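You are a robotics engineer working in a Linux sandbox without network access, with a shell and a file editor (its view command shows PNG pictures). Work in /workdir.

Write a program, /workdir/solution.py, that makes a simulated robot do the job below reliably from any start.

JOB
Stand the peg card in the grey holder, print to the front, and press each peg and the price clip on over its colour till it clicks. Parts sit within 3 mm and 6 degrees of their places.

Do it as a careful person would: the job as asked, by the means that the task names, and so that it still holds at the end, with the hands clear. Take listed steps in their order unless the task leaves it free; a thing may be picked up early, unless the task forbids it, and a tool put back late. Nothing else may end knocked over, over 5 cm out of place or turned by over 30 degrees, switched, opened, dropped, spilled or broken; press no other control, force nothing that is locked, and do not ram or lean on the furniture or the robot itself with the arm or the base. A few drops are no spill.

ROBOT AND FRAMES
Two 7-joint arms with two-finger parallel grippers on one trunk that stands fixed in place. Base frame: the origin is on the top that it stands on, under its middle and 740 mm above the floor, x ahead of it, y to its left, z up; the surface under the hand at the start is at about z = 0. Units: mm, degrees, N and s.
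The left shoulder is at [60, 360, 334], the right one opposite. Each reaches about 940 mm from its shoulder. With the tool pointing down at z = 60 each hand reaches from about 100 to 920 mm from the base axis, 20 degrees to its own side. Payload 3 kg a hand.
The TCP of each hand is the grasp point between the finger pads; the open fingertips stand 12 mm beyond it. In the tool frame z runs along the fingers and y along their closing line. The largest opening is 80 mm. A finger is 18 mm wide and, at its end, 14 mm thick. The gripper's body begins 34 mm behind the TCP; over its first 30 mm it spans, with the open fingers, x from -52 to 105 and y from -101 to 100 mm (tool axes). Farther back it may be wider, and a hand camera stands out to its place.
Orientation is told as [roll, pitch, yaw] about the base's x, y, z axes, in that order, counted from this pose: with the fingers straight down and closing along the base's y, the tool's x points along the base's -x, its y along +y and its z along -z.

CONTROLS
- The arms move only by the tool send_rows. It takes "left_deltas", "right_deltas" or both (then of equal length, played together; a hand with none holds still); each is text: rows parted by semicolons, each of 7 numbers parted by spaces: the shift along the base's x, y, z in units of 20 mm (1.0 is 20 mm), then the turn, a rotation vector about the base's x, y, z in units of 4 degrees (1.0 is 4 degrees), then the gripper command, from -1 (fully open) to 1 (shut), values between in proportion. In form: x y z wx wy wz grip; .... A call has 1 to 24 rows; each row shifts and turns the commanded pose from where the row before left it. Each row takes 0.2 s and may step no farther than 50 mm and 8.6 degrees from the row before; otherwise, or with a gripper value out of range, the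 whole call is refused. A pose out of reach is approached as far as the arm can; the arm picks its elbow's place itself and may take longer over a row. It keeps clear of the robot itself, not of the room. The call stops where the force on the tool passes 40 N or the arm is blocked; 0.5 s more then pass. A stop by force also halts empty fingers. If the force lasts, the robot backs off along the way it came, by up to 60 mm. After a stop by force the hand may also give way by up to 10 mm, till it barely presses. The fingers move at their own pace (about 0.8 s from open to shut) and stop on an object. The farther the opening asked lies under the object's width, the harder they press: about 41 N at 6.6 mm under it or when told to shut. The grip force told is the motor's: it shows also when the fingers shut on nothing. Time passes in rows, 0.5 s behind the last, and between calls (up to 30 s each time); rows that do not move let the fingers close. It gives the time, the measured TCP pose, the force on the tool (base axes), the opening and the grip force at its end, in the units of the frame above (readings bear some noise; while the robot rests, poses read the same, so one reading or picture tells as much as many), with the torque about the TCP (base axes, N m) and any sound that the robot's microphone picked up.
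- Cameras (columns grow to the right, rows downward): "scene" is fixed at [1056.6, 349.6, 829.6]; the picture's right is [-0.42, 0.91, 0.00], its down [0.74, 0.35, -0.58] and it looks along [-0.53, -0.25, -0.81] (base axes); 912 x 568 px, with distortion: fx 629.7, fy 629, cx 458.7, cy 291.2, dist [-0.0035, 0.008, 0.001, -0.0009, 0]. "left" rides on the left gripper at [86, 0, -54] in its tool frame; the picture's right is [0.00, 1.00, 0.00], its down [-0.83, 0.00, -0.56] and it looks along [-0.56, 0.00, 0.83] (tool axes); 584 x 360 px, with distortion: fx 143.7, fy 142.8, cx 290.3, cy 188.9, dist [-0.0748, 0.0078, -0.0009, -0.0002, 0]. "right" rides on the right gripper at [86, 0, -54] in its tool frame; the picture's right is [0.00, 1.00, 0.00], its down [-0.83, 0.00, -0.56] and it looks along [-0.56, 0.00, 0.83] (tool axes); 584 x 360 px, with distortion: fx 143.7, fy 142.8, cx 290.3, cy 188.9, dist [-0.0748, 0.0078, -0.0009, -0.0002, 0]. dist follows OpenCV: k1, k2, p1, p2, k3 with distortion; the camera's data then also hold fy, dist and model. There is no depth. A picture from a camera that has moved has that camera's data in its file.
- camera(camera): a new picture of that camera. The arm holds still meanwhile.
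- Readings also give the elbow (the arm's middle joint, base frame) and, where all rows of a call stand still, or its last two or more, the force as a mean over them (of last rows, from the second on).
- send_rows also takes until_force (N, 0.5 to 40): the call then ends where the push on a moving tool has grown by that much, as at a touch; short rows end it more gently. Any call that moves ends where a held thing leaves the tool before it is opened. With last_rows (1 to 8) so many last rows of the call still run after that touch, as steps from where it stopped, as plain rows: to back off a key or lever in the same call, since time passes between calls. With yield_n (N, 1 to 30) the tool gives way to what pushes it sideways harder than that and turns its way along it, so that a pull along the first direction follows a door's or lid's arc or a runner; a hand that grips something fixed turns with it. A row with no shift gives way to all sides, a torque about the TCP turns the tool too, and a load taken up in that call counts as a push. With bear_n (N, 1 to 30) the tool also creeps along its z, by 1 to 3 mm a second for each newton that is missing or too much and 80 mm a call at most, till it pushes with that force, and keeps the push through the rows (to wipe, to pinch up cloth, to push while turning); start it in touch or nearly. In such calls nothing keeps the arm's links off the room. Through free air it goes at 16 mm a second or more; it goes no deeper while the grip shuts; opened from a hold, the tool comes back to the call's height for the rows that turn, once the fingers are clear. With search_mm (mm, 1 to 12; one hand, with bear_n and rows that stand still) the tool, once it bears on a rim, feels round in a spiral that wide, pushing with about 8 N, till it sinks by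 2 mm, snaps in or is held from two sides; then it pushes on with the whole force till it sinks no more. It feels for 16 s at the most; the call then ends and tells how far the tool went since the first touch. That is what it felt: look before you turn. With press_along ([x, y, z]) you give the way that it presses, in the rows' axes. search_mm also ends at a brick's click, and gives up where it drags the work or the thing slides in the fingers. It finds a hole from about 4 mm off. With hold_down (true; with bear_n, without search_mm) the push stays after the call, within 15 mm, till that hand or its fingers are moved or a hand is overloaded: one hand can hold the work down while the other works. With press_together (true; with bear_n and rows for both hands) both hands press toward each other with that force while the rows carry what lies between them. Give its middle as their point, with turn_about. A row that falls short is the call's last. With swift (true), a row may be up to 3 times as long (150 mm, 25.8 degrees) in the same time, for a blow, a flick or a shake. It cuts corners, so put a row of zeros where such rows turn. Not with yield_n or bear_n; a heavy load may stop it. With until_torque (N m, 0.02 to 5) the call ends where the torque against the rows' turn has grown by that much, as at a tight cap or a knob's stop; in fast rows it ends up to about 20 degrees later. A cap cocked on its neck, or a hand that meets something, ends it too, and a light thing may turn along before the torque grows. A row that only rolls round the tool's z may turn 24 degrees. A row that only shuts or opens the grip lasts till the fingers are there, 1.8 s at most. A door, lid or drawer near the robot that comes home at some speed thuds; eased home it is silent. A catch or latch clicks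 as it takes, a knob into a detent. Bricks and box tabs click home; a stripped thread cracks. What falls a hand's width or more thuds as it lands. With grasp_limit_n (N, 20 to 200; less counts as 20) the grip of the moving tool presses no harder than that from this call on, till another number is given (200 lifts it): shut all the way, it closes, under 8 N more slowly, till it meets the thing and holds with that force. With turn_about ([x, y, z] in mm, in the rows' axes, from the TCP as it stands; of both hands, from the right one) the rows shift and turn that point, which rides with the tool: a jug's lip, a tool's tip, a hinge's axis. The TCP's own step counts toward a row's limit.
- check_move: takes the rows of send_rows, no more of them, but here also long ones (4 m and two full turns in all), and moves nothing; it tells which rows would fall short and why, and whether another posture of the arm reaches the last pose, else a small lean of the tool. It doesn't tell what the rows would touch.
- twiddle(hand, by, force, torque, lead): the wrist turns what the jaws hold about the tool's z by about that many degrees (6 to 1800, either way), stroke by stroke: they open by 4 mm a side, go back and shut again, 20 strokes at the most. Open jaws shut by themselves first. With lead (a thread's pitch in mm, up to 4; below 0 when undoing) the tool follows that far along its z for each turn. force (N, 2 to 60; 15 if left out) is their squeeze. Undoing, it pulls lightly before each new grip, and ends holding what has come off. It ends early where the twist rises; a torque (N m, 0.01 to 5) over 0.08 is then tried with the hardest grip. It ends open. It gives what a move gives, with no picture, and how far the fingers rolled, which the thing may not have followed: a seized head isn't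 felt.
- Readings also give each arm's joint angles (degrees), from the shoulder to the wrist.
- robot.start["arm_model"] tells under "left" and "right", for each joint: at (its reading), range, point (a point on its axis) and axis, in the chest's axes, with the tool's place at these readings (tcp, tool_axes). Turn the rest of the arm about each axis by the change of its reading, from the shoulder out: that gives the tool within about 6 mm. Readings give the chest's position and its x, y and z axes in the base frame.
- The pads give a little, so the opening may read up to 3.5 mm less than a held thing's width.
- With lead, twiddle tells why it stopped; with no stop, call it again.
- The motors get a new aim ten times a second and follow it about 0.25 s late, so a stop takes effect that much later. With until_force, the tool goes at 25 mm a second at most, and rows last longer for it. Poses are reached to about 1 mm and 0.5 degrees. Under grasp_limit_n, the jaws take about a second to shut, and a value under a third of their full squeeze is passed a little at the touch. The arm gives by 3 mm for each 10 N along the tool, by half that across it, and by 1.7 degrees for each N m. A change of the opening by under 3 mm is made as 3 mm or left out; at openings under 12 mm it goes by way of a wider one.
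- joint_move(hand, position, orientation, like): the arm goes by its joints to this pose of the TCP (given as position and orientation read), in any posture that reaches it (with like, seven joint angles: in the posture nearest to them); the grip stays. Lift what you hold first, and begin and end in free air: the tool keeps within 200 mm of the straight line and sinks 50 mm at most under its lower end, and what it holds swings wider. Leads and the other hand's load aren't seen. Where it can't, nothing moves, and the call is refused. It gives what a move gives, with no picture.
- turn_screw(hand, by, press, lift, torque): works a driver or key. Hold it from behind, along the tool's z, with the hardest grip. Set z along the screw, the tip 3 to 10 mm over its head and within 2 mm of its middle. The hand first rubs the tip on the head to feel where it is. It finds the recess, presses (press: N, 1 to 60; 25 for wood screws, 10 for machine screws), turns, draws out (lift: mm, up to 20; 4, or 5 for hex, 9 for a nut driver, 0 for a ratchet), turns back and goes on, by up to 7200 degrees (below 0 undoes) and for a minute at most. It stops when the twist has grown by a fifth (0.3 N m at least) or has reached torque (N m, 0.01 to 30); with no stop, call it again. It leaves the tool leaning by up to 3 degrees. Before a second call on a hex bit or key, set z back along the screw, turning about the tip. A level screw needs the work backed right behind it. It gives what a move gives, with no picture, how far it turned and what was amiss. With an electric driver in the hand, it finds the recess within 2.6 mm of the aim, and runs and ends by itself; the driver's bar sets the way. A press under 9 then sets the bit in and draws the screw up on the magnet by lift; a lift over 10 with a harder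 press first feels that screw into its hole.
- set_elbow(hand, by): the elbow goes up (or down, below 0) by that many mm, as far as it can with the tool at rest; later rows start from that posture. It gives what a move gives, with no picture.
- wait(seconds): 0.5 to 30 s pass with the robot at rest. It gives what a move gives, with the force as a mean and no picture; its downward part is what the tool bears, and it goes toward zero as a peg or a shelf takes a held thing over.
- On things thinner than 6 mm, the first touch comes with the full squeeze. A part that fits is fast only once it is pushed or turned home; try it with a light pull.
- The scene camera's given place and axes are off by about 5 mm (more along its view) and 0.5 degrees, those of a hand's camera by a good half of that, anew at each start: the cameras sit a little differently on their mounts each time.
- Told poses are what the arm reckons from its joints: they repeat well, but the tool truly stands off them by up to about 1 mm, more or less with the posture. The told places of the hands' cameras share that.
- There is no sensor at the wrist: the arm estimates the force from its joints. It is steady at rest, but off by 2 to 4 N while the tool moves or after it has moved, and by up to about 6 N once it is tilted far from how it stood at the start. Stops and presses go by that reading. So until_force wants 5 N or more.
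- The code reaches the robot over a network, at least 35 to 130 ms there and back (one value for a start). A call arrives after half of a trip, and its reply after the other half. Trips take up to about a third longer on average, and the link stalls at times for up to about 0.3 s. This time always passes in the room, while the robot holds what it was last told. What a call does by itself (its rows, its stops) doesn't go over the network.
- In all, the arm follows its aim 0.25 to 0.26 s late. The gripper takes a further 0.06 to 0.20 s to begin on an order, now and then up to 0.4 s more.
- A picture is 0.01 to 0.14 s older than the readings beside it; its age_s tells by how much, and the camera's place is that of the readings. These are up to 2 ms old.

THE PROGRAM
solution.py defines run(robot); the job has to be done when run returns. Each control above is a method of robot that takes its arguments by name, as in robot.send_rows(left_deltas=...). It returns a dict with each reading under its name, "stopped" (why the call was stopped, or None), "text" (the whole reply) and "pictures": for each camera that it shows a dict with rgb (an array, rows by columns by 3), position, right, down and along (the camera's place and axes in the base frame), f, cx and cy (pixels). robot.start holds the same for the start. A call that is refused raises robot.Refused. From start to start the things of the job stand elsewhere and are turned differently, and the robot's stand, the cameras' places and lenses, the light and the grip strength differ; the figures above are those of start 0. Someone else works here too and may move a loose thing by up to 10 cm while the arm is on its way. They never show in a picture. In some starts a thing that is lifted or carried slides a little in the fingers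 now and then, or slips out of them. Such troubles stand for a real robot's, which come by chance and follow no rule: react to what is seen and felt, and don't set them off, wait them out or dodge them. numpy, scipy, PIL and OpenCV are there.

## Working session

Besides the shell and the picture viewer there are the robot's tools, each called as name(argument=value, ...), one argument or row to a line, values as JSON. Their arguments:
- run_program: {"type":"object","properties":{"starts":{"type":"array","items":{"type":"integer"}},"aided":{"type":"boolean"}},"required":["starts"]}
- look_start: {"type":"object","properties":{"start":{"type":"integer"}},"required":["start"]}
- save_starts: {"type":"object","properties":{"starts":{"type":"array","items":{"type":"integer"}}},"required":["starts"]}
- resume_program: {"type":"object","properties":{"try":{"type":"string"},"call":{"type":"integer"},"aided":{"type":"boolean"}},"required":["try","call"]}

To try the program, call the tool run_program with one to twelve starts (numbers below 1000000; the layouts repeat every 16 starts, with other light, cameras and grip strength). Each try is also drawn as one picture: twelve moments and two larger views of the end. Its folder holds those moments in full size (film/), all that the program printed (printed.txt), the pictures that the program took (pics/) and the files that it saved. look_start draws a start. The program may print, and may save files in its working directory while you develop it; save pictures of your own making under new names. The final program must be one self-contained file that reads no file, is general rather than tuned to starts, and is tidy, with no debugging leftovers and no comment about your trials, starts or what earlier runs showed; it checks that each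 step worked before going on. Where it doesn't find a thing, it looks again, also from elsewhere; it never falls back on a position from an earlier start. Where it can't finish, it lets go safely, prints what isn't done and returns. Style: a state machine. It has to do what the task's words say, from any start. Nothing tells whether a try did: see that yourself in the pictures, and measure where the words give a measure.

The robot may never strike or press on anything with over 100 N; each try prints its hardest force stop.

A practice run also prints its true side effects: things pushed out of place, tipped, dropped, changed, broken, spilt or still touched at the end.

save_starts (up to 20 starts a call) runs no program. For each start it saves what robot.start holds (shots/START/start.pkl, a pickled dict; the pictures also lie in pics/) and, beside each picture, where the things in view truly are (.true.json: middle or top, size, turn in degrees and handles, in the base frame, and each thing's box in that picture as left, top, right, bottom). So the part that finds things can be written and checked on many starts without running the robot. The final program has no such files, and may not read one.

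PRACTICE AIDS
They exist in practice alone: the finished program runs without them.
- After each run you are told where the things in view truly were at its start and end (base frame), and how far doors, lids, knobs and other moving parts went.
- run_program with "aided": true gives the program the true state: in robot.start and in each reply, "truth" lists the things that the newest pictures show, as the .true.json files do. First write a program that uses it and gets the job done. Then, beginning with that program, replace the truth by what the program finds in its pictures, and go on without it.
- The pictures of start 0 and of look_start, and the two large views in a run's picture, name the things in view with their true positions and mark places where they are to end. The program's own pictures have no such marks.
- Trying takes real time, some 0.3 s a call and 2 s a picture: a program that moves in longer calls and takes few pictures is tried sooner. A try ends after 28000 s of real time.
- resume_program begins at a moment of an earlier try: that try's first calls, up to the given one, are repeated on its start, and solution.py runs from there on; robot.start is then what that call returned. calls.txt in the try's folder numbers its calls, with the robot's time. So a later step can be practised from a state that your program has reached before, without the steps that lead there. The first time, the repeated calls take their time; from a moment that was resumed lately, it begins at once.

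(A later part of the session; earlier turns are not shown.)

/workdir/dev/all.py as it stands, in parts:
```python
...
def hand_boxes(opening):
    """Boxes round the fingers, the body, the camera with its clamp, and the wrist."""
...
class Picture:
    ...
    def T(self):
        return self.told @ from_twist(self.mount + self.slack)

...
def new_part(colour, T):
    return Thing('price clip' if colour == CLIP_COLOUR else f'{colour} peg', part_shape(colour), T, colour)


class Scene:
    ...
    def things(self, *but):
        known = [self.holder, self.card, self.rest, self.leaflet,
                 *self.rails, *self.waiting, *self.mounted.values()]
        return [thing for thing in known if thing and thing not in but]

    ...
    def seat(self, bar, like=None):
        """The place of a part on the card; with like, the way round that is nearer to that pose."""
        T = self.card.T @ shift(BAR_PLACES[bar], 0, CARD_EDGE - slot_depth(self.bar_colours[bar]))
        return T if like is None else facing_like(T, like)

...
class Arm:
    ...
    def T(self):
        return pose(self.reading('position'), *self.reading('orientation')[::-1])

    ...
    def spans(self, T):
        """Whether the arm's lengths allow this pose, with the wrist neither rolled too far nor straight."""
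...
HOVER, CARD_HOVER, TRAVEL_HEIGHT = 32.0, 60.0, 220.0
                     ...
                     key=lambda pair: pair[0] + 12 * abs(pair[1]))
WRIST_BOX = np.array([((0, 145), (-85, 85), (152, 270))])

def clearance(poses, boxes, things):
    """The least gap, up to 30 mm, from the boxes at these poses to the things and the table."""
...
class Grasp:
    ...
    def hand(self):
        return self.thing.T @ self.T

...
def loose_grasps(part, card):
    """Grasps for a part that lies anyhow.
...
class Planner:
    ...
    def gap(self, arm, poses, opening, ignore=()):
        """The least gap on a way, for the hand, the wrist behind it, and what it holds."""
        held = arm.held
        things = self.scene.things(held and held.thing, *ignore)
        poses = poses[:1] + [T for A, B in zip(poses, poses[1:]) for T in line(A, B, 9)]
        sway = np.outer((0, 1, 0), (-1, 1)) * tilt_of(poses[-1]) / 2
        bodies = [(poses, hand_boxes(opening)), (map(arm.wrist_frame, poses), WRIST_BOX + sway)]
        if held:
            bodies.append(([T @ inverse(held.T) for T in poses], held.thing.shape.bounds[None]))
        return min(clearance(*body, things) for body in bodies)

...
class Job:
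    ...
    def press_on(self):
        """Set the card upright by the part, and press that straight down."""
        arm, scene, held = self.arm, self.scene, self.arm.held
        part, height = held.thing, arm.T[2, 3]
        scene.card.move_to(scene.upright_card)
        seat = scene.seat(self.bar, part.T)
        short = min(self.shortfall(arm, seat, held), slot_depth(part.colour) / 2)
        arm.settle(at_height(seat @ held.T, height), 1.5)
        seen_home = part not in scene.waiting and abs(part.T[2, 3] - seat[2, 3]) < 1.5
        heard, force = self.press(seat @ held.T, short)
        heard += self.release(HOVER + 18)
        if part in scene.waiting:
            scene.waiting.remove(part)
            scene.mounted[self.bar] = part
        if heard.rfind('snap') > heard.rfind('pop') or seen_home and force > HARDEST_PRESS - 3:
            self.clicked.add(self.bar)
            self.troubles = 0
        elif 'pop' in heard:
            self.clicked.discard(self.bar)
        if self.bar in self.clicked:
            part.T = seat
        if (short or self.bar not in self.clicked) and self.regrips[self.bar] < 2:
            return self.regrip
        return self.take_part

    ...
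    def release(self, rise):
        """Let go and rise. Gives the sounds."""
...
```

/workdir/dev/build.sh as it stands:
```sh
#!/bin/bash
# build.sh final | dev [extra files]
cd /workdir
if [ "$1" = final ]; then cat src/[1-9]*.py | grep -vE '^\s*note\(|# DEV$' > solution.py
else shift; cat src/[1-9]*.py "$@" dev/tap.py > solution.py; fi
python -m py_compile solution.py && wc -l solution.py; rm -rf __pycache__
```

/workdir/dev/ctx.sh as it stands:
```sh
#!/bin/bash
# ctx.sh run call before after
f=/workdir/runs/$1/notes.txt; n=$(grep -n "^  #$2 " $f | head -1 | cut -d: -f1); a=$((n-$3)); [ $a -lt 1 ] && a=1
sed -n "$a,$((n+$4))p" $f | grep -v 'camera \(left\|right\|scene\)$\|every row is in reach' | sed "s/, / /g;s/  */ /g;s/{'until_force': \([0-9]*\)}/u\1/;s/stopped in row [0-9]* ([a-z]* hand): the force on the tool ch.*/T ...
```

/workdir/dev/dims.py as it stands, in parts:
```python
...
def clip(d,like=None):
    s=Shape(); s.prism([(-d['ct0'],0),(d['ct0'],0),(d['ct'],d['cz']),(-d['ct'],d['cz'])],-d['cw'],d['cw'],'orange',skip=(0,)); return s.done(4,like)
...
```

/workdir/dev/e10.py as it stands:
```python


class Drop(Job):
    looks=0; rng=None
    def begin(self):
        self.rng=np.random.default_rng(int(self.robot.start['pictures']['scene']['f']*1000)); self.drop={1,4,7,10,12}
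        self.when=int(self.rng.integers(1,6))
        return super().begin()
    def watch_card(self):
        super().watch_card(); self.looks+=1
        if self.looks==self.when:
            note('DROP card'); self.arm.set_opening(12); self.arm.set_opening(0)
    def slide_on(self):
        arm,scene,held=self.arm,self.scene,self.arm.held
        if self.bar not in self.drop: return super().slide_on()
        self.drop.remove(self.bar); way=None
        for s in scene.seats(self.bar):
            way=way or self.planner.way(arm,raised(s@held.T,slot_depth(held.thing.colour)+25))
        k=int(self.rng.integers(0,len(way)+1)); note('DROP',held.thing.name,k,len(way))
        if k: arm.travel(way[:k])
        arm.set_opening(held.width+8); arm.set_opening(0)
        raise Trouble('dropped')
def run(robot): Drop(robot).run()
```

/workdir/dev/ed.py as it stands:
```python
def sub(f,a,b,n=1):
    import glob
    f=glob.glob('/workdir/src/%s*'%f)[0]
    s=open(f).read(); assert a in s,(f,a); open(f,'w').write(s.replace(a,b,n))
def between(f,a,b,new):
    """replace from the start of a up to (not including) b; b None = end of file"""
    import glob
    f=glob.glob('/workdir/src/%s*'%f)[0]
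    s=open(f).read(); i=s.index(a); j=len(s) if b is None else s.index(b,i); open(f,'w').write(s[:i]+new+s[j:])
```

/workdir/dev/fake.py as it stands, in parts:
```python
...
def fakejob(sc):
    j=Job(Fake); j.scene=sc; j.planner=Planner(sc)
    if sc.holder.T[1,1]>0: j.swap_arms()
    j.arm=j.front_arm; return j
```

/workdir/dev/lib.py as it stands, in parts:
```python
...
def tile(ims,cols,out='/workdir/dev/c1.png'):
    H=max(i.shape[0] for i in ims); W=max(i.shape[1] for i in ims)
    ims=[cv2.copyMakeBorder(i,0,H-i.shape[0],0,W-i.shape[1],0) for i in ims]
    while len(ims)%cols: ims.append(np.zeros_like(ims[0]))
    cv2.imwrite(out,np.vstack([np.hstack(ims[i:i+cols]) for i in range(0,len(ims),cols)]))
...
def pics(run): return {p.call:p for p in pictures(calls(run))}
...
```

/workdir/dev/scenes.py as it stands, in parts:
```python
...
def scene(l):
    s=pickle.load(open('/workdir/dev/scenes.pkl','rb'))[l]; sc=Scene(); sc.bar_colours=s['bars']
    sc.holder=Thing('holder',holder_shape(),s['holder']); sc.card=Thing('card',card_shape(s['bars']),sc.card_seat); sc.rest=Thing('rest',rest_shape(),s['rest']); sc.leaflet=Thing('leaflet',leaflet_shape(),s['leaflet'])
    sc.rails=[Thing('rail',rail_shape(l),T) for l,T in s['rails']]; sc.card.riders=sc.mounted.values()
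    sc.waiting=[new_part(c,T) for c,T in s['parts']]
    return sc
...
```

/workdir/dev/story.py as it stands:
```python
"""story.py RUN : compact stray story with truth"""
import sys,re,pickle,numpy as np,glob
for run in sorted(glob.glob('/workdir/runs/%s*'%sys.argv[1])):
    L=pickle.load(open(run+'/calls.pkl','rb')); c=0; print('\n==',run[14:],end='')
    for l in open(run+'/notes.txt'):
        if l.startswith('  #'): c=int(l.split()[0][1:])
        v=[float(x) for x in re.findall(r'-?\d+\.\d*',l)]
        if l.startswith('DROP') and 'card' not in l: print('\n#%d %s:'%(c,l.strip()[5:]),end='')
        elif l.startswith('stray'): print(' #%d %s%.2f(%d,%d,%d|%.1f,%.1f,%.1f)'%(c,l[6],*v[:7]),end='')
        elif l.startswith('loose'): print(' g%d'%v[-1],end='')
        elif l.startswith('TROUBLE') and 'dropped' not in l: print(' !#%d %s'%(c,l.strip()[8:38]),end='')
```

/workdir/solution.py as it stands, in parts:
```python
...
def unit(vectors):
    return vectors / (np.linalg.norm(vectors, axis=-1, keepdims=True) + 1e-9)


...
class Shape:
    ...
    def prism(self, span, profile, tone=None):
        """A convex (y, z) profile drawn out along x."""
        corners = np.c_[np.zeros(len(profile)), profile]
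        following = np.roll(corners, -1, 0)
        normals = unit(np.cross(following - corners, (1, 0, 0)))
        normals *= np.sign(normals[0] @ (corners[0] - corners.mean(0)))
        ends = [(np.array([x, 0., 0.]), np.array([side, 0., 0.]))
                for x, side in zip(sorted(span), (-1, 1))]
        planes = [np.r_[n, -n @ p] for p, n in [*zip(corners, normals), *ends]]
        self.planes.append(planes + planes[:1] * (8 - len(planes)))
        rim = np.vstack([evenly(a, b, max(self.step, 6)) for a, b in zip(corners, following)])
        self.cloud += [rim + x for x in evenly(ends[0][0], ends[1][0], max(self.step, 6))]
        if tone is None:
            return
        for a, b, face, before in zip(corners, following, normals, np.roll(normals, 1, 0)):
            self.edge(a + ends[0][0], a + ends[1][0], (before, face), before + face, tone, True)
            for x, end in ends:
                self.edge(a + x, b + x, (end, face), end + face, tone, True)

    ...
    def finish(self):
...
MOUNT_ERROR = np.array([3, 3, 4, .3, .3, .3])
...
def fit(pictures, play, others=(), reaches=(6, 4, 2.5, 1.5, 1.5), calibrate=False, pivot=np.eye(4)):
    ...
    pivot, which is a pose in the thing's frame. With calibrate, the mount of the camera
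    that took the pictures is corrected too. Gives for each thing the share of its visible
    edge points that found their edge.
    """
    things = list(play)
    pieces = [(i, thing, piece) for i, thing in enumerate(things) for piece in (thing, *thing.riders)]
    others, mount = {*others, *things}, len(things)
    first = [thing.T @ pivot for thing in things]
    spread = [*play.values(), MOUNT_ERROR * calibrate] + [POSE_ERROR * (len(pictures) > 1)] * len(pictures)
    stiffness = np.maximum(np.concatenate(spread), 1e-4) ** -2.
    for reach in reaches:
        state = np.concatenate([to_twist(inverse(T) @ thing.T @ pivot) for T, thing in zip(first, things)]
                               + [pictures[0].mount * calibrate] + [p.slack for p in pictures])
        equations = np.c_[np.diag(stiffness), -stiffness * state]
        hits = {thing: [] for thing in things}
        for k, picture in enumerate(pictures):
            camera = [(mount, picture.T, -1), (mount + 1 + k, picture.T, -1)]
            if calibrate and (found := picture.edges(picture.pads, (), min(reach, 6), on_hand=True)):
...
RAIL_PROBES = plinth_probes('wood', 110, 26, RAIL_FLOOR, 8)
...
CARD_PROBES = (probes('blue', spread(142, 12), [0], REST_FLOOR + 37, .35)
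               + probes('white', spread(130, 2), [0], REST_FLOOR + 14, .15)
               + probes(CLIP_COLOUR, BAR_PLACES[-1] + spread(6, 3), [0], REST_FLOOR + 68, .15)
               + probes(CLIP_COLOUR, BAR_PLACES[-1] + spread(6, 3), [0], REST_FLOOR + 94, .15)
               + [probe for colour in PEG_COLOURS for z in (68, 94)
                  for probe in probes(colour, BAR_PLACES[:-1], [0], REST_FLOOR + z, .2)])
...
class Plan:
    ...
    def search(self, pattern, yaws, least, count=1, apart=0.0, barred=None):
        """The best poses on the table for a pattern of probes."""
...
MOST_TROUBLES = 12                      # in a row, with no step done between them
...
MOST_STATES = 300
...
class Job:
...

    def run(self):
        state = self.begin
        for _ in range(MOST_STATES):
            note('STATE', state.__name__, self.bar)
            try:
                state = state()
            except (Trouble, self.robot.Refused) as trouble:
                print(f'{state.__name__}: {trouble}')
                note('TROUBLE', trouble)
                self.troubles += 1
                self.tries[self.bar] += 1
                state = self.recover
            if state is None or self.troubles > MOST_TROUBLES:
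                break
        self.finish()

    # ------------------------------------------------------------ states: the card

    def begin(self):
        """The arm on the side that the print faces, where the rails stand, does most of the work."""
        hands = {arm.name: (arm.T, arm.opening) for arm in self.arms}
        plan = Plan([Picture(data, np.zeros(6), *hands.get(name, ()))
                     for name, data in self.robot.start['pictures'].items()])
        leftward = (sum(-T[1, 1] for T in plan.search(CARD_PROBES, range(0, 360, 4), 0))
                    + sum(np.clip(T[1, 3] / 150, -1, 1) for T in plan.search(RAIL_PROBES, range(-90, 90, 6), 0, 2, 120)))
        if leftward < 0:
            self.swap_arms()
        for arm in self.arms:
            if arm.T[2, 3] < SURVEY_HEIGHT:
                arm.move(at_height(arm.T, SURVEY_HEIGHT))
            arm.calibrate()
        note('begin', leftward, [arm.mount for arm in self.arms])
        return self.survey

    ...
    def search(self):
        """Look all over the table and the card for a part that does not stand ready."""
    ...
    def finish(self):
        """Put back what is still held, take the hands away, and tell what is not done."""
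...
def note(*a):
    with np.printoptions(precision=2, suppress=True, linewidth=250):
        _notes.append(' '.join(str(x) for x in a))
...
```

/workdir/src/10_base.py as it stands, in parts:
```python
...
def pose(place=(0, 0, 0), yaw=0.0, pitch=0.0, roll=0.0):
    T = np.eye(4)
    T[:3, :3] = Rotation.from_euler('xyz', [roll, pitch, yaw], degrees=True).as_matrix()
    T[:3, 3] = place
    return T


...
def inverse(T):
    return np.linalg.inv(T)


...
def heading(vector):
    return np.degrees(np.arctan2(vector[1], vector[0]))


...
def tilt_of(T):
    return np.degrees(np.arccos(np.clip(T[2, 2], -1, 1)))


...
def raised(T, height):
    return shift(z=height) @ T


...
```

View /workdir/dev/c1.png

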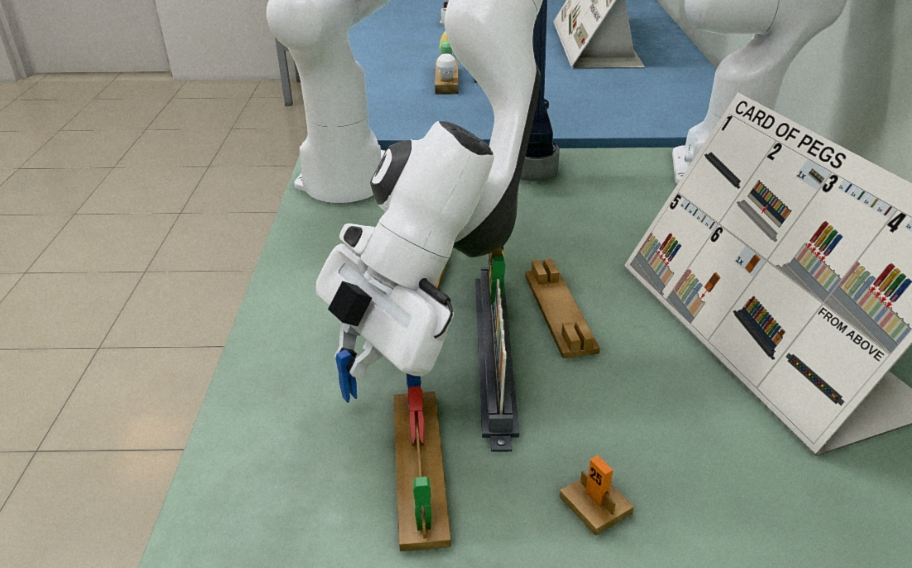

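```bash
cd /workdir/dev && cat seq.py; OMP_NUM_THREADS=1 timeout 280 python seq.py > seq_a.txt; python - <<'E'
from ed import *
sub('60',"WRIST_BOX = np.array([((0, 145), (-85, 85), (152, 270))])","WRIST_BOXES = np.array([((0, 145), (-85, 85), (152, 270)), ((40, 140), (-130, -85), (162, 255))])")
sub('60',"WRIST_BOX + sway","WRIST_BOXES + sway")
sub('70','''        heard += self.release(HOVER + 18)
''','''        went_home = part.T[2, 3] < seat[2, 3] + 4
        heard += self.release(HOVER + 18)
''')
sub('70',"if heard.rfind('snap') > heard.rfind('pop') or","if went_home and heard.rfind('snap') > heard.rfind('pop') or")
E
OMP_NUM_THREADS=1 timeout 280 python seq.py > seq_b.txt; diff seq_a.txt seq_b.txt | cut -c1-200; grep -h "^press.*snap" ../runs/02[58]*/notes.txt | awk '{print $(NF-1)}' | sort -n | sed -n '1p;$p'
```

```text
from scenes import *
from multiprocessing import Pool
def one(l):
    sc=scene(l); j=fakejob(sc); out=[]
    for _ in range(13):
        for j.bar in [b for b in range(13) if b not in sc.mounted]:
            o=next(j.options(),None)
            if o: break
            out.append('skip')
        if not o: out.append('NONE'); continue
        a,g=o; j.arm=a; s=min(j.shortfall(a,s,g) for s in sc.seats(j.bar)); p=g.thing
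        sc.waiting.remove(p); sc.mounted[j.bar]=p; p.T=sc.seat(j.bar)
        w=next(j.feasible([(a,x) for x in waist_grasps(p)],50),None)
        out.append('%s%d%s%s'%('' if a is j.front_arm else 'B',g.cost,'s'*(s>0),'' if w and w[1].cost==0 else '(w%s)'%(w and w[1].cost)))
    return '%2d %s'%(l,' '.join(out))
if __name__=='__main__':
    for r in Pool(2).map(one,range(16)): print(r)
-3.8
4.6
```

```bash
cd /workdir/dev && python - <<'E'
from ed import *
sub('70',"seat[2, 3] + 4\n","seat[2, 3] + 6\n")
between('20','        corners = np.c_[np.zeros(len(profile)), profile]','        ends = [','''        ring = np.c_[np.zeros(len(profile)), profile]
        following = np.roll(ring, -1, 0)
        normals = unit(np.cross(following - ring, (1, 0, 0)))
        normals *= np.sign(normals[0] @ (ring[0] - ring.mean(0)))
''')
sub('20','zip(corners, normals)','zip(ring, normals)'); sub('20','zip(corners, following)','zip(ring, following)'); sub('20','zip(corners, following, normals','zip(ring, following, normals')
sub('30','''    spread = [*play.values(), MOUNT_ERROR * calibrate]''','''    leeway = [*play.values(), MOUNT_ERROR * calibrate]''')
sub('30','np.concatenate(spread)','np.concatenate(leeway)')
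between('70','    def run(self):','    # ------------------------------------------------------------ states: the card','''    def run(self):
        state = self.begin
        try:
            for _ in range(MOST_STATES):
                state = self.step(state)
                if state is None or self.troubles > MOST_TROUBLES:
                    break
        finally:
            self.finish()

    def step(self, state):
        note('STATE', state.__name__, self.bar)
        try:
            return state()
        except (Trouble, self.robot.Refused) as trouble:
            print(f'{state.__name__}: {trouble}')
            note('TROUBLE', trouble)
            self.troubles += 1
            self.tries[self.bar] += 1
            return self.recover

''')
sub('70','''        leftward = (sum(-T[1, 1] for T in plan.search(CARD_PROBES, range(0, 360, 4), 0))
                    + sum(np.clip(T[1, 3] / 150, -1, 1) for T in plan.search(RAIL_PROBES, range(-90, 90, 6), 0, 2, 120)))
''','''        cards = plan.search(CARD_PROBES, range(0, 360, 4), 0)
        rails = plan.search(RAIL_PROBES, range(-90, 90, 6), 0, 2, 120)
        leftward = sum(-T[1, 1] for T in cards) + sum(np.clip(T[1, 3] / 150, -1, 1) for T in rails)
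''')
E
cd .. && dev/build.sh final && awk 'length>120{print FILENAME":"FNR": "length}' solution.py; python -m pyflakes solution.py 2>&1 | head; dev/build.sh dev dev/e10.py
```

```text
1786 solution.py
python3.13: No module named pyflakes
1870 solution.py
```

run_program(
  starts=[53,1613,3214,48,55,3209],
  aided=true,
)

```text
start 53: the program ran to its end; ended at 1089 s after 791 calls; force stops 0; side effects: none; picture: runs/029_start53/film.png
truly, at the start (base frame, mm): peg card middle [577.0, 29.0, 65.0], turned 6.0 degrees; red peg middle [382.0, -250.0, 46.0], turned -12.0 degrees; yellow peg middle [206.0, -211.0, 46.0], turned -12.0 degrees; green peg middle [712.0, -263.0, 46.0], turned -21.0 degrees; blue peg middle [645.0, -237.0, 46.0], turned -21.0 degrees; red peg middle [746.0, -276.0, 46.0], turned -21.0 degrees; yellow peg middle [311.0, -234.0, 46.0], turned -12.0 degrees; green peg middle [241.0, -219.0, 46.0], turned -12.0 degrees; blue peg middle [612.0, -224.0, 46.0], turned -21.0 degrees; red peg middle [679.0, -250.0, 46.0], turned -21.0 degrees; yellow peg middle [276.0, -227.0, 46.0], turned -12.0 degrees; green peg middle [780.0, -289.0, 46.0], turned -21.0 degrees; blue peg middle [346.0, -242.0, 46.0], turned -12.0 degrees; price clip middle [732.0, -129.0, 38.0], turned -28.0 degrees; leaflet middle [536.0, 201.0, 133.0], turned 2.0 degrees; card rest middle [577.0, 29.0, 14.0], turned 6.0 degrees
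truly, at the end (base frame, mm): peg card middle [501.0, -50.0, 63.0], turned 0.0 degrees; red peg middle [535.0, -49.0, 109.0], turned 0.0 degrees; yellow peg middle [556.0, -49.0, 109.0], turned 0.0 degrees; green peg middle [409.0, -49.0, 109.0], turned 0.0 degrees; blue peg middle [515.0, -49.0, 109.0], turned 0.0 degrees; red peg middle [452.0, -49.0, 109.0], turned 0.0 degrees; yellow peg middle [388.0, -49.0, 109.0], turned 180.0 degrees; green peg middle [578.0, -49.0, 109.0], turned -179.0 degrees; blue peg middle [431.0, -49.0, 109.0], turned 0.0 degrees; red peg middle [367.0, -49.0, 109.0], turned 0.0 degrees; yellow peg middle [472.0, -49.0, 109.0], turned 0.0 degrees; green peg middle [493.0, -49.0, 109.0], turned 0.0 degrees; blue peg middle [599.0, -49.0, 110.0], turned 0.0 degrees; price clip middle [629.0, -49.0, 117.0], turned 0.0 degrees; leaflet middle [536.0, 201.0, 133.0], turned 2.0 degrees
slide_on: dropped
slide_on: dropped
slide_on: dropped
slide_on: dropped
slide_on: dropped

start 1613: the program ran to its end; ended at 2197 s after 1383 calls; force stops 0; side effects: none; picture: runs/029_start1613/film.png
truly, at the start (base frame, mm): peg card middle [496.0, 49.0, 65.0], turned -4.0 degrees; red peg middle [459.0, -199.0, 46.0], turned 36.0 degrees; yellow peg middle [313.0, -304.0, 46.0], turned 36.0 degrees; green peg middle [813.0, -163.0, 46.0], turned 27.0 degrees; blue peg middle [748.0, -195.0, 46.0], turned 27.0 degrees; red peg middle [845.0, -146.0, 46.0], turned 27.0 degrees; yellow peg middle [401.0, -241.0, 46.0], turned 36.0 degrees; green peg middle [342.0, -283.0, 46.0], turned 36.0 degrees; blue peg middle [716.0, -211.0, 46.0], turned 27.0 degrees; red peg middle [780.0, -179.0, 46.0], turned 27.0 degrees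; yellow peg middle [372.0, -262.0, 46.0], turned 36.0 degrees; green peg middle [877.0, -130.0, 46.0], turned 27.0 degrees; blue peg middle [430.0, -220.0, 46.0], turned 36.0 degrees; price clip middle [767.0, 30.0, 38.0], turned -15.0 degrees; peg rail middle [386.0, -252.0, 15.0], turned 36.0 degrees; leaflet middle [531.0, 279.0, 133.0], turned -19.0 degrees
truly, at the end (base frame, mm): peg card middle [551.0, -50.0, 63.0], turned 0.0 degrees; red peg middle [417.0, -49.0, 109.0], turned 0.0 degrees; yellow peg middle [438.0, -49.0, 109.0], turned 0.0 degrees; green peg middle [543.0, -49.0, 109.0], turned 0.0 degrees; blue peg middle [480.0, -49.0, 109.0], turned 0.0 degrees; red peg middle [585.0, -49.0, 109.0], turned 0.0 degrees; yellow peg middle [605.0, -49.0, 109.0], turned 180.0 degrees; green peg middle [459.0, -49.0, 109.0], turned -180.0 degrees; blue peg middle [647.0, -49.0, 109.0], turned -1.0 degrees; red peg middle [501.0, -49.0, 109.0], turned -1.0 degrees; yellow peg middle [521.0, -49.0, 109.0], turned 180.0 degrees; green peg middle [614.0, -263.0, 6.0], turned -63.0 degrees; blue peg middle [564.0, -49.0, 109.0], turned 0.0 degrees; price clip middle [706.0, 35.0, 5.0], turned -130.0 degrees; leaflet middle [531.0, 279.0, 133.0], turned -19.0 degrees
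slide_on: dropped
slide_on: the right hand did not arrive: stopped in row 12 (right hand): the held thing left the tool; the commanded pose is now the measured one
slide_on: dropped
slide_on: dropped
slide_on: dropped
set_down: the right hand did not arrive: stopped in row 10 (right hand): the held thing left the tool; the commanded pose is now the measured one
pick_up: the fingers do not get down to the green peg
slide_on: dropped
pick_up: the fingers do not get down to the price clip
pick_up: the fingers do not get down to the price clip
pick_up: the fingers do not get down to the price clip
pick_up: the fingers do not get down to the price clip
set_down: the right hand did not arrive: stopped in row 7 (right hand): the held thing left the tool; the commanded pose is now the measured one
set_down: the right hand did not arrive: stopped in row 14 (right hand): the held thing left the tool; the commanded pose is now the measured one
Not done: no green part sits clicked and straight over bar 11.
Not done: no orange part sits clicked and straight over bar 13.

start 3214: the program ran to its end; ended at 1158 s after 804 calls; force stops 0; side effects: none; picture: runs/029_start3214/film.png
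truly, at the start (base frame, mm): peg card middle [600.0, -18.0, 65.0], turned -176.0 degrees; red peg middle [619.0, 160.0, 46.0], turned -151.0 degrees; yellow peg middle [777.0, 246.0, 46.0], turned -151.0 degrees; green peg middle [240.0, 236.0, 46.0], turned 142.0 degrees; blue peg middle [297.0, 192.0, 46.0], turned 142.0 degrees; red peg middle [211.0, 258.0, 46.0], turned 142.0 degrees; yellow peg middle [682.0, 194.0, 46.0], turned -151.0 degrees; green peg middle [746.0, 229.0, 46.0], turned -151.0 degrees; blue peg middle [325.0, 170.0, 46.0], turned 142.0 degrees; red peg middle [268.0, 214.0, 46.0], turned 142.0 degrees; yellow peg middle [714.0, 212.0, 46.0], turned -151.0 degrees; green peg middle [183.0, 280.0, 46.0], turned 142.0 degrees; blue peg middle [651.0, 177.0, 46.0], turned -151.0 degrees; price clip middle [229.0, 78.0, 38.0], turned 171.0 degrees; card rest middle [600.0, -18.0, 14.0], turned -176.0 degrees; peg rail middle [698.0, 203.0, 15.0], turned -151.0 degrees
truly, at the end (base frame, mm): peg card middle [499.0, 50.0, 63.0], turned 180.0 degrees; red peg middle [465.0, 50.0, 109.0], turned -180.0 degrees; yellow peg middle [444.0, 50.0, 109.0], turned 180.0 degrees; green peg middle [591.0, 50.0, 109.0], turned 180.0 degrees; blue peg middle [570.0, 50.0, 109.0], turned -180.0 degrees; red peg middle [548.0, 50.0, 109.0], turned -180.0 degrees; yellow peg middle [611.0, 50.0, 109.0], turned -180.0 degrees; green peg middle [507.0, 50.0, 109.0], turned -180.0 degrees; blue peg middle [402.0, 50.0, 109.0], turned -180.0 degrees; red peg middle [632.0, 50.0, 109.0], turned -180.0 degrees; yellow peg middle [527.0, 50.0, 109.0], turned -179.0 degrees; green peg middle [424.0, 50.0, 109.0], turned 0.0 degrees; blue peg middle [487.0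, 50.0, 109.0], turned -180.0 degrees; price clip middle [371.0, 50.0, 117.0], turned -180.0 degrees; leaflet middle [373.0, -209.0, 133.0], turned 173.0 degrees
slide_on: dropped
pick_up: the yellow peg is out of reach
slide_on: dropped
slide_on: dropped
slide_on: dropped
slide_on: dropped

start 48: the program ran to its end; ended at 1182 s after 883 calls; force stops 0; side effects: none; picture: runs/029_start48/film.png
truly, at the start (base frame, mm): peg card middle [466.0, -31.0, 65.0], turned 173.0 degrees; red peg middle [685.0, 178.0, 46.0], turned -168.0 degrees; yellow peg middle [861.0, 215.0, 46.0], turned -168.0 degrees; green peg middle [203.0, 229.0, 46.0], turned 172.0 degrees; blue peg middle [274.0, 219.0, 46.0], turned 172.0 degrees; red peg middle [167.0, 234.0, 46.0], turned 172.0 degrees; yellow peg middle [756.0, 193.0, 46.0], turned -168.0 degrees; green peg middle [826.0, 208.0, 46.0], turned -168.0 degrees; blue peg middle [310.0, 214.0, 46.0], turned 172.0 degrees; red peg middle [239.0, 224.0, 46.0], turned 172.0 degrees; yellow peg middle [791.0, 200.0, 46.0], turned -168.0 degrees; green peg middle [132.0, 239.0, 46.0], turned 172.0 degrees; blue peg middle [720.0, 185.0, 46.0], turned -168.0 degrees; price clip middle [312.0, 114.0, 38.0], turned -174.0 degrees; leaflet middle [474.0, -225.0, 133.0], turned 169.0 degrees; card rest middle [466.0, -31.0, 14.0], turned 173.0 degrees
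truly, at the end (base frame, mm): peg card middle [501.0, 50.0, 63.0], turned 180.0 degrees; red peg middle [550.0, 50.0, 109.0], turned 180.0 degrees; yellow peg middle [446.0, 50.0, 109.0], turned -180.0 degrees; green peg middle [508.0, 50.0, 109.0], turned 179.0 degrees; blue peg middle [487.0, 50.0, 109.0], turned 0.0 degrees; red peg middle [467.0, 50.0, 109.0], turned -180.0 degrees; yellow peg middle [614.0, 50.0, 109.0], turned 1.0 degrees; green peg middle [592.0, 50.0, 109.0], turned 180.0 degrees; blue peg middle [571.0, 50.0, 110.0], turned -180.0 degrees; red peg middle [634.0, 50.0, 109.0], turned -180.0 degrees; yellow peg middle [530.0, 50.0, 109.0], turned 180.0 degrees; green peg middle [424.0, 50.0, 109.0], turned 179.0 degrees; blue peg middle [403.0, 50.0, 109.0], turned -179.0 degrees; price clip middle [373.0, 50.0, 117.0], turned -180.0 degrees; leaflet middle [474.0, -225.0, 133.0], turned 169.0 degrees
slide_on: dropped
slide_on: dropped
slide_on: dropped
slide_on: dropped
slide_on: dropped

start 55: the program ran to its end; ended at 1153 s after 836 calls; force stops 0; side effects: none; picture: runs/029_start55/film.png
truly, at the start (base frame, mm): peg card middle [587.0, 38.0, 65.0], turned 1.0 degrees; red peg middle [310.0, -135.0, 46.0], turned 22.0 degrees; yellow peg middle [143.0, -203.0, 46.0], turned 22.0 degrees; green peg middle [690.0, -196.0, 46.0], turned 6.0 degrees; blue peg middle [618.0, -204.0, 46.0], turned 6.0 degrees; red peg middle [726.0, -192.0, 46.0], turned 6.0 degrees; yellow peg middle [243.0, -162.0, 46.0], turned 22.0 degrees; green peg middle [176.0, -189.0, 46.0], turned 22.0 degrees; blue peg middle [582.0, -208.0, 46.0], turned 6.0 degrees; red peg middle [654.0, -200.0, 46.0], turned 6.0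 degrees; yellow peg middle [209.0, -176.0, 46.0], turned 22.0 degrees; green peg middle [761.0, -188.0, 46.0], turned 6.0 degrees; blue peg middle [276.0, -149.0, 46.0], turned 22.0 degrees; price clip middle [755.0, -96.0, 38.0], turned -7.0 degrees; leaflet middle [508.0, 210.0, 133.0], turned -8.0 degrees; card rest middle [587.0, 38.0, 14.0], turned 1.0 degrees
truly, at the end (base frame, mm): peg card middle [501.0, -50.0, 63.0], turned 0.0 degrees; red peg middle [535.0, -50.0, 109.0], turned 1.0 degrees; yellow peg middle [555.0, -50.0, 109.0], turned 0.0 degrees; green peg middle [409.0, -50.0, 109.0], turned 0.0 degrees; blue peg middle [514.0, -50.0, 109.0], turned 0.0 degrees; red peg middle [366.0, -50.0, 109.0], turned -1.0 degrees; yellow peg middle [471.0, -50.0, 109.0], turned 0.0 degrees; green peg middle [577.0, -50.0, 109.0], turned 0.0 degrees; blue peg middle [598.0, -50.0, 109.0], turned 0.0 degrees; red peg middle [451.0, -50.0, 109.0], turned 0.0 degrees; yellow peg middle [388.0, -50.0, 109.0], turned 0.0 degrees; green peg middle [493.0, -50.0, 109.0], turned 0.0 degrees; blue peg middle [429.0, -50.0, 109.0], turned 0.0 degrees; price clip middle [699.0, -101.0, 5.0], turned 148.0 degrees; leaflet middle [508.0, 210.0, 133.0], turned -8.0 degrees
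slide_on: dropped
slide_on: dropped
slide_on: dropped
slide_on: dropped
set_down: the right hand has no free way
slide_on: dropped
pick_up: the fingers do not get down to the price clip
pick_up: the fingers do not get down to the price clip
pick_up: the fingers do not get down to the price clip
pick_up: the fingers do not get down to the price clip
Not done: no orange part sits clicked and straight over bar 13.

start 3209: the program ran to its end; ended at 988 s after 734 calls; force stops 0; side effects: none; picture: runs/029_start3209/film.png
truly, at the start (base frame, mm): peg card middle [445.0, 74.0, 65.0], turned 2.0 degrees; red peg middle [331.0, -204.0, 46.0], turned -15.0 degrees; yellow peg middle [156.0, -158.0, 46.0], turned -15.0 degrees; green peg middle [733.0, -148.0, 46.0], turned 12.0 degrees; blue peg middle [662.0, -163.0, 46.0], turned 12.0 degrees; red peg middle [768.0, -141.0, 46.0], turned 12.0 degrees; yellow peg middle [261.0, -185.0, 46.0], turned -15.0 degrees; green peg middle [191.0, -167.0, 46.0], turned -15.0 degrees; blue peg middle [627.0, -171.0, 46.0], turned 12.0 degrees; red peg middle [697.0, -156.0, 46.0], turned 12.0 degrees; yellow peg middle [226.0, -176.0, 46.0], turned -15.0 degrees; green peg middle [803.0, -133.0, 46.0], turned 12.0 degrees; blue peg middle [296.0, -194.0, 46.0], turned -15.0 degrees; price clip middle [704.0, 13.0, 38.0], turned -15.0 degrees; leaflet middle [536.0, 273.0, 133.0], turned -4.0 degrees; clip rail middle [704.0, 13.0, 15.0], turned -15.0 degrees
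truly, at the end (base frame, mm): peg card middle [401.0, -50.0, 63.0], turned 0.0 degrees; red peg middle [435.0, -50.0, 109.0], turned 0.0 degrees; yellow peg middle [457.0, -50.0, 109.0], turned 0.0 degrees; green peg middle [309.0, -50.0, 109.0], turned 0.0 degrees; blue peg middle [498.0, -50.0, 109.0], turned 0.0 degrees; red peg middle [266.0, -50.0, 109.0], turned 1.0 degrees; yellow peg middle [289.0, -50.0, 109.0], turned 0.0 degrees; green peg middle [477.0, -50.0, 109.0], turned 0.0 degrees; blue peg middle [415.0, -50.0, 109.0], turned 0.0 degrees; red peg middle [352.0, -50.0, 109.0], turned 0.0 degrees; yellow peg middle [372.0, -50.0, 109.0], turned 0.0 degrees; green peg middle [394.0, -50.0, 109.0], turned 0.0 degrees; blue peg middle [331.0, -50.0, 109.0], turned 0.0 degrees; price clip middle [529.0, -50.0, 117.0], turned 0.0 degrees; leaflet middle [536.0, 273.0, 133.0], turned -4.0 degrees
slide_on: dropped
slide_on: dropped
slide_on: dropped
slide_on: dropped
slide_on: dropped
```

```bash
cd /workdir && python dev/story.py 029_start1613 | fold -w 230; python dev/story.py 029_start55 | fold -w 230; for r in 1613 55; do grep -B3 "TROUBLE the fingers do not get down" runs/029_start$r/notes.txt | grep -v "^TROUBLE\|^--" | sed "s/, / /g;s/  */ /g;s/{'until_force': \([0-9]*\)}/u\1/" | cut -c1-170; done
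```

```text
== 029_start1613
#114 yellow peg 8 15: #164 y0.94(401,-144,6|-1.0,-0.0,0.0) g91 #193 y0.99(597,-242,6|-1.0,-0.2,0.0) g91 #222 y0.99(381,-186,34|0.0,-0.0,1.0) #250 y0.52(355,-270,19|-0.7,-0.6,0.4) #261 y0.79(339,-285,33|-0.7,-0.5,0.5) g40 #304 y0.9
6(579,-280,34|0.0,0.0,1.0) #332 y0.99(392,-246,33|-0.7,-0.5,0.5) g30 #360 y0.97(580,-187,33|-0.0,0.0,1.0) #388 g0.99(306,-307,33|-0.7,-0.5,0.5) g45 #437 g0.99(630,-280,34|-0.0,0.0,1.0) !#496 the right hand did not arrive: #543 b1.
00(506,-129,7|-0.6,-0.8,0.0) g514 #564 b0.98(630,-237,6|-0.0,-1.0,0.0) g515 #584 b0.94(701,-307,6|0.6,-0.8,0.0) g76 #607 b0.98(630,-233,34|-0.0,0.0,1.0)
#639 red peg 14 15: #689 r0.98(499,-49,133|-0.0,0.0,1.0)
#772 blue peg 13 13: #822 b0.96(592,-49,117|0.9,-0.0,0.5) g35 #843 b0.99(681,-282,34|-0.0,0.0,1.0)
#927 green peg 5 14: #978 g0.99(846,-146,33|-0.8,-0.4,0.5) g40 !#986 the right hand did not arrive: #1034 g0.96(812,-101,13|-0.3,0.9,-0.2) g523 !#1038 the fingers do not get down to
#1093 price clip 3 10: #1143 o0.98(706,35,6|-0.8,0.6,0.0) g516 !#1147 the fingers do not get down to #1174 o0.97(706,35,6|-0.8,0.6,0.0) g520 !#1178 the fingers do not get down to #1205 o0.96(706,35,6|-0.8,0.6,0.0) g520 !#1209 the 
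fingers do not get down to #1236 o0.98(706,35,6|-0.8,0.6,0.0) g525 !#1240 the fingers do not get down to #1267 g0.95(813,-100,13|-0.2,0.9,-0.2) g524 !#1275 the right hand did not arrive: #1323 g1.00(774,-96,8|0.9,-0.3,0.0) g201 #1
344 g1.00(614,-274,9|1.0,0.1,0.0) g76 !#1352 the right hand did not arrive:
== 029_start55
#106 yellow peg 10 11: #156 y0.94(387,-50,133|-0.0,-0.0,1.0)
#237 red peg 0 11:
#343 blue peg 7 11: #393 b0.95(552,-127,34|-0.0,-0.0,1.0)
#487 green peg 8 16: #537 g0.99(406,-101,6|1.0,0.1,0.0) g550 !#544 the right hand has no free way #561 g0.99(463,-273,6|1.0,0.2,0.0) g76 #581 g0.99(680,-279,33|-0.0,0.0,1.0)
#656 price clip 8 11: #707 o0.89(699,-101,7|0.5,0.8,0.0) g514 !#711 the fingers do not get down to #738 o0.96(698,-100,5|0.5,0.8,0.0) g521 !#743 the fingers do not get down to #770 o0.97(698,-100,5|0.5,0.8,0.0) g521 !#774 the fing
ers do not get down to #801 o0.97(699,-100,5|0.5,0.8,0.0) g521 !#807 the fingers do not get down toloose [ 0.12 8.54 32.56 -82.97 -99.97 -66.73] 523.3008836588004
 #1037 t1581 r [812.3 -101.7 45.6] [0.2 -18.4 89.8] F [1.9 -1.0 0.5] w 80.1 0.1 
 #1038 t1582 r [814.9 -101.2 25.8] [-0.8 -17.7 90.4] F [-1.4 -1.6 6.7] w 79.8 0.1 u9 
loose [ -0. -8.27 25.8 -0. 127.28 -127.28] 516.5452778986112
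 #1146 t1746 r [706.8 34.9 39.6] [-0.3 0.1 -129.8] F [1.0 0.2 0.2] w 79.8 0.1 
 #1147 t1748 r [707.6 34.8 24.1] [0.3 0.0 -129.3] F [0.4 -1.7 0.9] w 79.8 0.6 u9 stopped in row 5 (right hand): the force on the tool changed by as much as was asked; the
loose [ 0. -9.08 25.8 -6.51 124.19 -124.19] 520.1508827644806
 #1177 t1811 r [706.0 35.2 38.9] [-0.2 -6.1 -129.4] F [-0.1 -2.0 -0.7] w 79.8 0.0 
 #1178 t1812 r [707.1 35.3 25.1] [0.4 -6.1 -129.4] F [-0.5 0.6 1.8] w 79.8 0.0 u9 stopped in row 4 (right hand): the force on the tool changed by as much as was asked; th
loose [ -0. -9.31 25.8 -6.51 -124.19 124.19] 520.6280697301341
 #1208 t1877 r [706.0 35.6 38.9] [-0.3 6.0 -129.3] F [0.8 -1.1 1.3] w 79.8 0.0 
 #1209 t1878 r [706.0 35.5 24.3] [0.0 6.1 -129.3] F [0.6 -1.6 0.4] w 79.8 0.0 u9 stopped in row 4 (right hand): the force on the tool changed by as much as was asked; the
loose [ 0. -12.65 25.8 -0. 127.28 -127.28] 525.2961998736967
 #1239 t1939 r [706.3 35.2 43.6] [0.0 0.0 -128.8] F [0.7 -1.3 0.1] w 79.8 0.1 
 #1240 t1941 r [706.5 36.0 24.0] [0.4 0.3 -128.9] F [-0.1 0.5 0.5] w 79.8 0.0 u9 stopped in row 5 (right hand): the force on the tool changed by as much as was asked; the
loose [ -0. 7.34 25.8 -90. -0. 0. ] 514.6860745960703
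 #710 t925 r [699.7 -101.0 38.7] [-0.2 -0.2 147.8] F [-1.0 -1.3 0.9] w 79.6 0.1 
 #711 t927 r [700.5 -100.9 23.9] [-0.3 0.3 148.2] F [-0.5 -0.3 0.2] w 79.6 0.0 u9 stopped in row 5 (right hand): the force on the tool changed by as much as was asked; th
 #741 t984 r [700.0 -100.8 41.1] [-0.5 -5.9 89.8] F [-0.5 -0.3 4.9] w 79.7 0.5 
 #742 t985 r [699.9 -101.5 41.2] [-0.1 -6.0 90.3] F [-0.3 -0.5 5.3] w 79.4 0.1 
 #743 t986 r [699.4 -101.7 41.1] [-0.5 -6.0 90.2] F [0.6 -0.8 3.0] w 79.6 0.2 u9 stopped in row 3 (right hand): the force on the tool changed by as much as was asked; the
loose [ -0. 9.69 25.8 -89.91 -4.71 4.71] 521.3855563028429
 #773 t1041 r [698.6 -100.7 39.2] [0.0 -6.2 147.8] F [0.6 -0.4 1.4] w 79.6 0.1 
 #774 t1043 r [699.8 -99.3 24.8] [-0.3 -5.6 147.9] F [-0.4 -1.0 0.0] w 79.6 0.5 u9 stopped in row 4 (right hand): the force on the tool changed by as much as was asked; t
 #805 t1105 r [699.9 -100.5 41.1] [0.5 6.2 -89.8] F [-0.1 -2.3 3.6] w 79.6 0.0 
 #806 t1106 r [699.6 -100.2 41.1] [0.3 6.0 -90.3] F [0.4 0.1 4.6] w 79.7 0.1 
 #807 t1107 r [698.8 -100.3 41.2] [0.4 5.9 -90.3] F [-1.7 -0.3 2.2] w 79.4 0.1 u9 stopped in row 3 (right hand): the force on the tool changed by as much as was asked; th
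```

```bash
cd /workdir/dev && cat fake.py; ./ctx.sh 029_start1613 1143 0 6 200; grep "^survey" ../runs/029_start1613/notes.txt | tail -5 | cut -c50-400; cat > u6.py <<'E'
from scenes import *
sc=scene(13); sc.waiting=[]; j=fakejob(sc)
for b in range(12): sc.mounted[b]=new_part(sc.bar_colours[b],sc.seat(b))
p=new_part('orange',np.eye(4)); p.T=pose((706,35,6),heading((-.77,.64)),90)@pose(yaw=90)@inverse(p.middle); sc.waiting=[p]
for g in sorted(loose_grasps(p,sc.card),key=lambda g:g.cost)[:12]:
    a=j.front_arm
    print(round(g.cost),g.hand[:3,3].round(),round(tilt_of(g.hand)),a.spans(g.hand),round(j.planner.gap(a,[raised(g.hand,32),g.hand],g.opening,[p]),1),[ (t.name,round(c)) for t in sc.things(p) if (c:=clearance([g.hand],hand_boxes(g.opening),[t]))<2.5])
E
python u6.py
```

```text
from lib import *
class Fake:
    class Refused(Exception): pass
    start=pickle.load(open('/workdir/runs/020_start53/calls.pkl','rb'))[0][2]
def fakejob(sc):
    j=Job(Fake); j.scene=sc; j.planner=Planner(sc)
    if sc.holder.T[1,1]>0: j.swap_arms()
    j.arm=j.front_arm; return j
stray orange [0.98] [706.59 35.23 6.33] [-0.77 0.64 0. ] [-0. 0. -1.]
STATE pick_up 12
 #1145 t1745 r [706.1 35.6 47.3] [0.2 0.1 -129.2] F [0.7 -0.2 -1.0] w 79.8 0.0 
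loose [ -0. -8.27 25.8 -0. 127.28 -127.28] 516.5452778986112
 #1146 t1746 r [706.8 34.9 39.6] [-0.3 0.1 -129.8] F [1.0 0.2 0.2] w 79.8 0.1 
older', [550.2, -49.5]), ('card', [550.8, -49.1]), ('card rest', [496.1, 48.9]), ('leaflet', [501.4, 191.1]), ('rail', [385.4, -251.3]), ('rail', [797.9, -169.8]), ('green peg', [822.4, -133.4]), ('price clip', [726.5, 19.2]), ('red peg', [416.9, -49.8]), ('yellow peg', [437.9, -49.8]), ('green peg', [458.9, -49.7]), ('blue peg', [479.9, -49.7]), ('
older', [550.2, -49.5]), ('card', [550.6, -49.3]), ('card rest', [496.1, 48.9]), ('leaflet', [501.5, 191.3]), ('rail', [385.3, -251.1]), ('rail', [797.5, -169.9]), ('green peg', [822.1, -133.4]), ('price clip', [726.4, 19.0]), ('red peg', [416.8, -49.9]), ('yellow peg', [437.8, -49.9]), ('green peg', [458.8, -49.8]), ('blue peg', [479.8, -49.8]), ('
older', [550.2, -49.5]), ('card', [550.6, -49.0]), ('card rest', [496.1, 48.9]), ('leaflet', [501.7, 192.4]), ('rail', [385.1, -251.0]), ('rail', [797.6, -169.9]), ('green peg', [822.0, -133.4]), ('price clip', [726.2, 19.2]), ('red peg', [416.8, -49.6]), ('yellow peg', [437.8, -49.6]), ('green peg', [458.8, -49.6]), ('blue peg', [479.8, -49.6]), ('
older', [550.2, -49.5]), ('card', [550.4, -49.2]), ('card rest', [496.1, 48.9]), ('leaflet', [501.2, 191.6]), ('rail', [385.3, -251.0]), ('rail', [797.7, -170.1]), ('rail', [694.6, 21.5]), ('price clip', [726.3, 19.3]), ('red peg', [416.6, -49.8]), ('yellow peg', [437.6, -49.8]), ('green peg', [458.6, -49.8]), ('blue peg', [479.6, -49.7]), ('red peg
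older', [550.2, -49.5]), ('card', [550.8, -48.9]), ('card rest', [496.1, 48.9]), ('leaflet', [501.0, 190.9]), ('rail', [385.2, -250.4]), ('rail', [797.6, -170.3]), ('price clip', [726.2, 19.2]), ('red peg', [417.0, -49.1]), ('yellow peg', [438.0, -49.1]), ('green peg', [459.0, -49.1]), ('blue peg', [480.0, -49.2]), ('red peg', [501.0, -49.2]), ('yel
77 [695.  44.  17.] 52 True -2.0 [('leaflet', 0)]
83 [695.  44.  17.] 45 True 0.0 [('leaflet', 0)]
93 [695.  44.  17.] 30 True 0.0 [('leaflet', 0)]
188 [695.  44.  18.] 37 True 0.0 [('leaflet', 0)]
193 [695.  44.  17.] 30 True 0.0 [('leaflet', 0)]
197 [695.  44.  17.] 23 True 0.0 [('leaflet', 1)]
197 [695.  44.  17.] 23 True 0.0 [('leaflet', 1)]
201 [695.  44.  17.] 15 True 0.0 [('card', 1), ('blue peg', 0)]
201 [695.  44.  17.] 15 True 0.0 [('card', 1), ('blue peg', 0)]
204 [695.  44.  16.] 8 True 0.0 [('card', 0), ('blue peg', 0)]
204 [695.  44.  16.] 8 True 0.0 [('card', 0), ('blue peg', 0)]
207 [695.  44.  15.] 0 True 0.0 [('card', 0), ('blue peg', 0)]
```

```bash
cd /workdir && dev/ctx.sh 029_start1613 164 0 100 110 | grep -v "check\|{'hand" | awk 'NR<=14 || (NR>=24 && NR<=44)'; cd dev; cat > u7.py <<'E'
from lib import *
P=pics('029_start1613'); cs=[c for c in P if 156<c<225]; print(cs)
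tile([cv2.putText(np.ascontiguousarray(P[c].rgb[:240,110:480,::-1]).clip(0,255).astype(np.uint8),str(c),(5,20),0,.6,(0,0,255),2) for c in cs],3)
E
python u7.py
```

```text
stray yellow [0.94] [ 401.44 -144.31 6.71] [-1. -0.01 0. ] [ 0.01 -1. -0. ]
STATE pick_up 1
 #166 t207 r [467.7 -169.9 420.2] [-0.1 0.0 -170.1] F [0.9 0.5 0.2] w 31.8 0.1 
 #169 t218 l [379.8 -143.5 50.6] [0.0 -30.1 0.9] F [1.0 -1.2 -0.8] w 31.8 0.1 
 #170 t219 l [379.8 -143.6 50.6] [0.0 -30.1 0.9] F [0.9 -1.1 -0.7] w 31.8 0.1 
loose [-10.78 0. 55.5 -90. 0. 155.88] 91.5557185962304
 #171 t220 l [379.5 -145.1 42.2] [0.0 -30.0 0.4] F [0.5 -2.3 -0.1] w 31.8 0.1 
 #172 t221 l [380.4 -144.4 17.8] [0.1 -29.9 0.9] F [0.9 -1.5 0.6] w 31.8 0.1 u9 
 #173 t223 l [380.3 -144.3 17.6] [0.1 -29.9 0.9] F [0.6 -1.7 0.8] w 15.7 28.1 
 #174 t224 l [380.4 -143.9 64.6] [0.1 -29.9 0.9] F [0.1 0.3 -1.1] w 15.7 27.8 
STATE set_down 1
 #176 t229 l [576.2 -247.4 51.7] [-0.2 -30.1 13.8] F [0.5 -0.6 -0.9] w 15.7 28.0 
 #177 t232 l [576.2 -246.8 17.4] [-0.1 -30.1 13.8] F [1.1 -1.5 -0.2] w 15.7 28.3 u6 
 #178 t233 l [576.2 -246.8 17.4] [-0.1 -30.1 13.8] F [1.2 -1.5 -0.1] w 31.8 0.0 
STATE pick_up 1
 #195 t270 r [505.6 -299.7 420.2] [0.2 0.1 46.6] F [-0.9 -0.9 1.2] w 31.8 0.1 
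 #198 t278 l [575.8 -246.9 134.4] [-0.3 -29.8 12.4] F [0.3 -1.5 -1.1] w 31.8 0.0 
 #199 t279 l [576.2 -246.8 48.8] [-0.3 -29.7 12.5] F [0.5 -1.9 -0.4] w 31.8 0.2 
loose [-10.88 0. 55.5 -90. 0. 155.88] 91.76413024459453
 #200 t280 l [577.0 -247.2 41.2] [0.0 -30.2 12.3] F [-0.9 -1.9 -0.1] w 31.8 0.1 
 #201 t282 l [576.4 -247.0 17.3] [-0.1 -30.2 12.3] F [0.7 -1.4 1.5] w 31.8 0.1 u9 
 #202 t283 l [576.3 -246.9 17.3] [0.0 -30.2 12.3] F [0.6 -1.3 1.7] w 15.7 27.8 
 #203 t285 l [576.5 -247.1 64.7] [0.0 -30.1 12.3] F [0.2 -2.9 -2.1] w 15.7 27.8 
STATE set_down 1
 #205 t291 l [446.8 -220.6 167.1] [0.1 24.8 -86.0] F [0.5 -0.4 -0.6] w 15.7 28.4 
 #206 t296 l [370.9 -192.1 87.4] [0.2 60.1 -149.7] F [2.1 -1.9 -0.7] w 15.7 28.4 
 #207 t299 l [370.8 -192.0 54.9] [0.0 60.2 -149.8] F [1.8 -2.3 3.2] w 15.7 27.5 u6 
 #208 t300 l [371.0 -192.3 53.7] [0.0 60.2 -149.8] F [1.6 -2.8 0.7] w 31.8 0.1 
 #209 t301 l [370.3 -192.0 86.3] [0.0 60.2 -149.8] F [1.7 -1.6 -2.6] w 31.8 0.0 
STATE examine 1
 #211 t306 l [391.9 55.6 420.6] [0.1 0.0 -122.9] F [-0.9 -0.4 -1.6] w 31.8 0.0 
 #214 t313 r [378.1 -206.6 123.6] [0.0 0.0 85.6] F [0.8 -1.1 2.0] w 31.8 0.0 
 #217 t317 r [400.0 -188.0 124.1] [0.2 0.0 175.9] F [-1.0 0.5 -0.3] w 31.8 0.0 
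 #220 t323 r [387.6 -173.1 123.4] [0.0 0.0 1.4] F [-0.3 0.2 1.4] w 31.8 0.0 
 #221 t326 r [381.3 -166.4 123.1] [-0.1 -0.2 -74.0] F [1.6 -1.2 -0.7] w 31.8 0.1 
[158, 161, 164, 186, 190, 193, 215, 218, 222]
```

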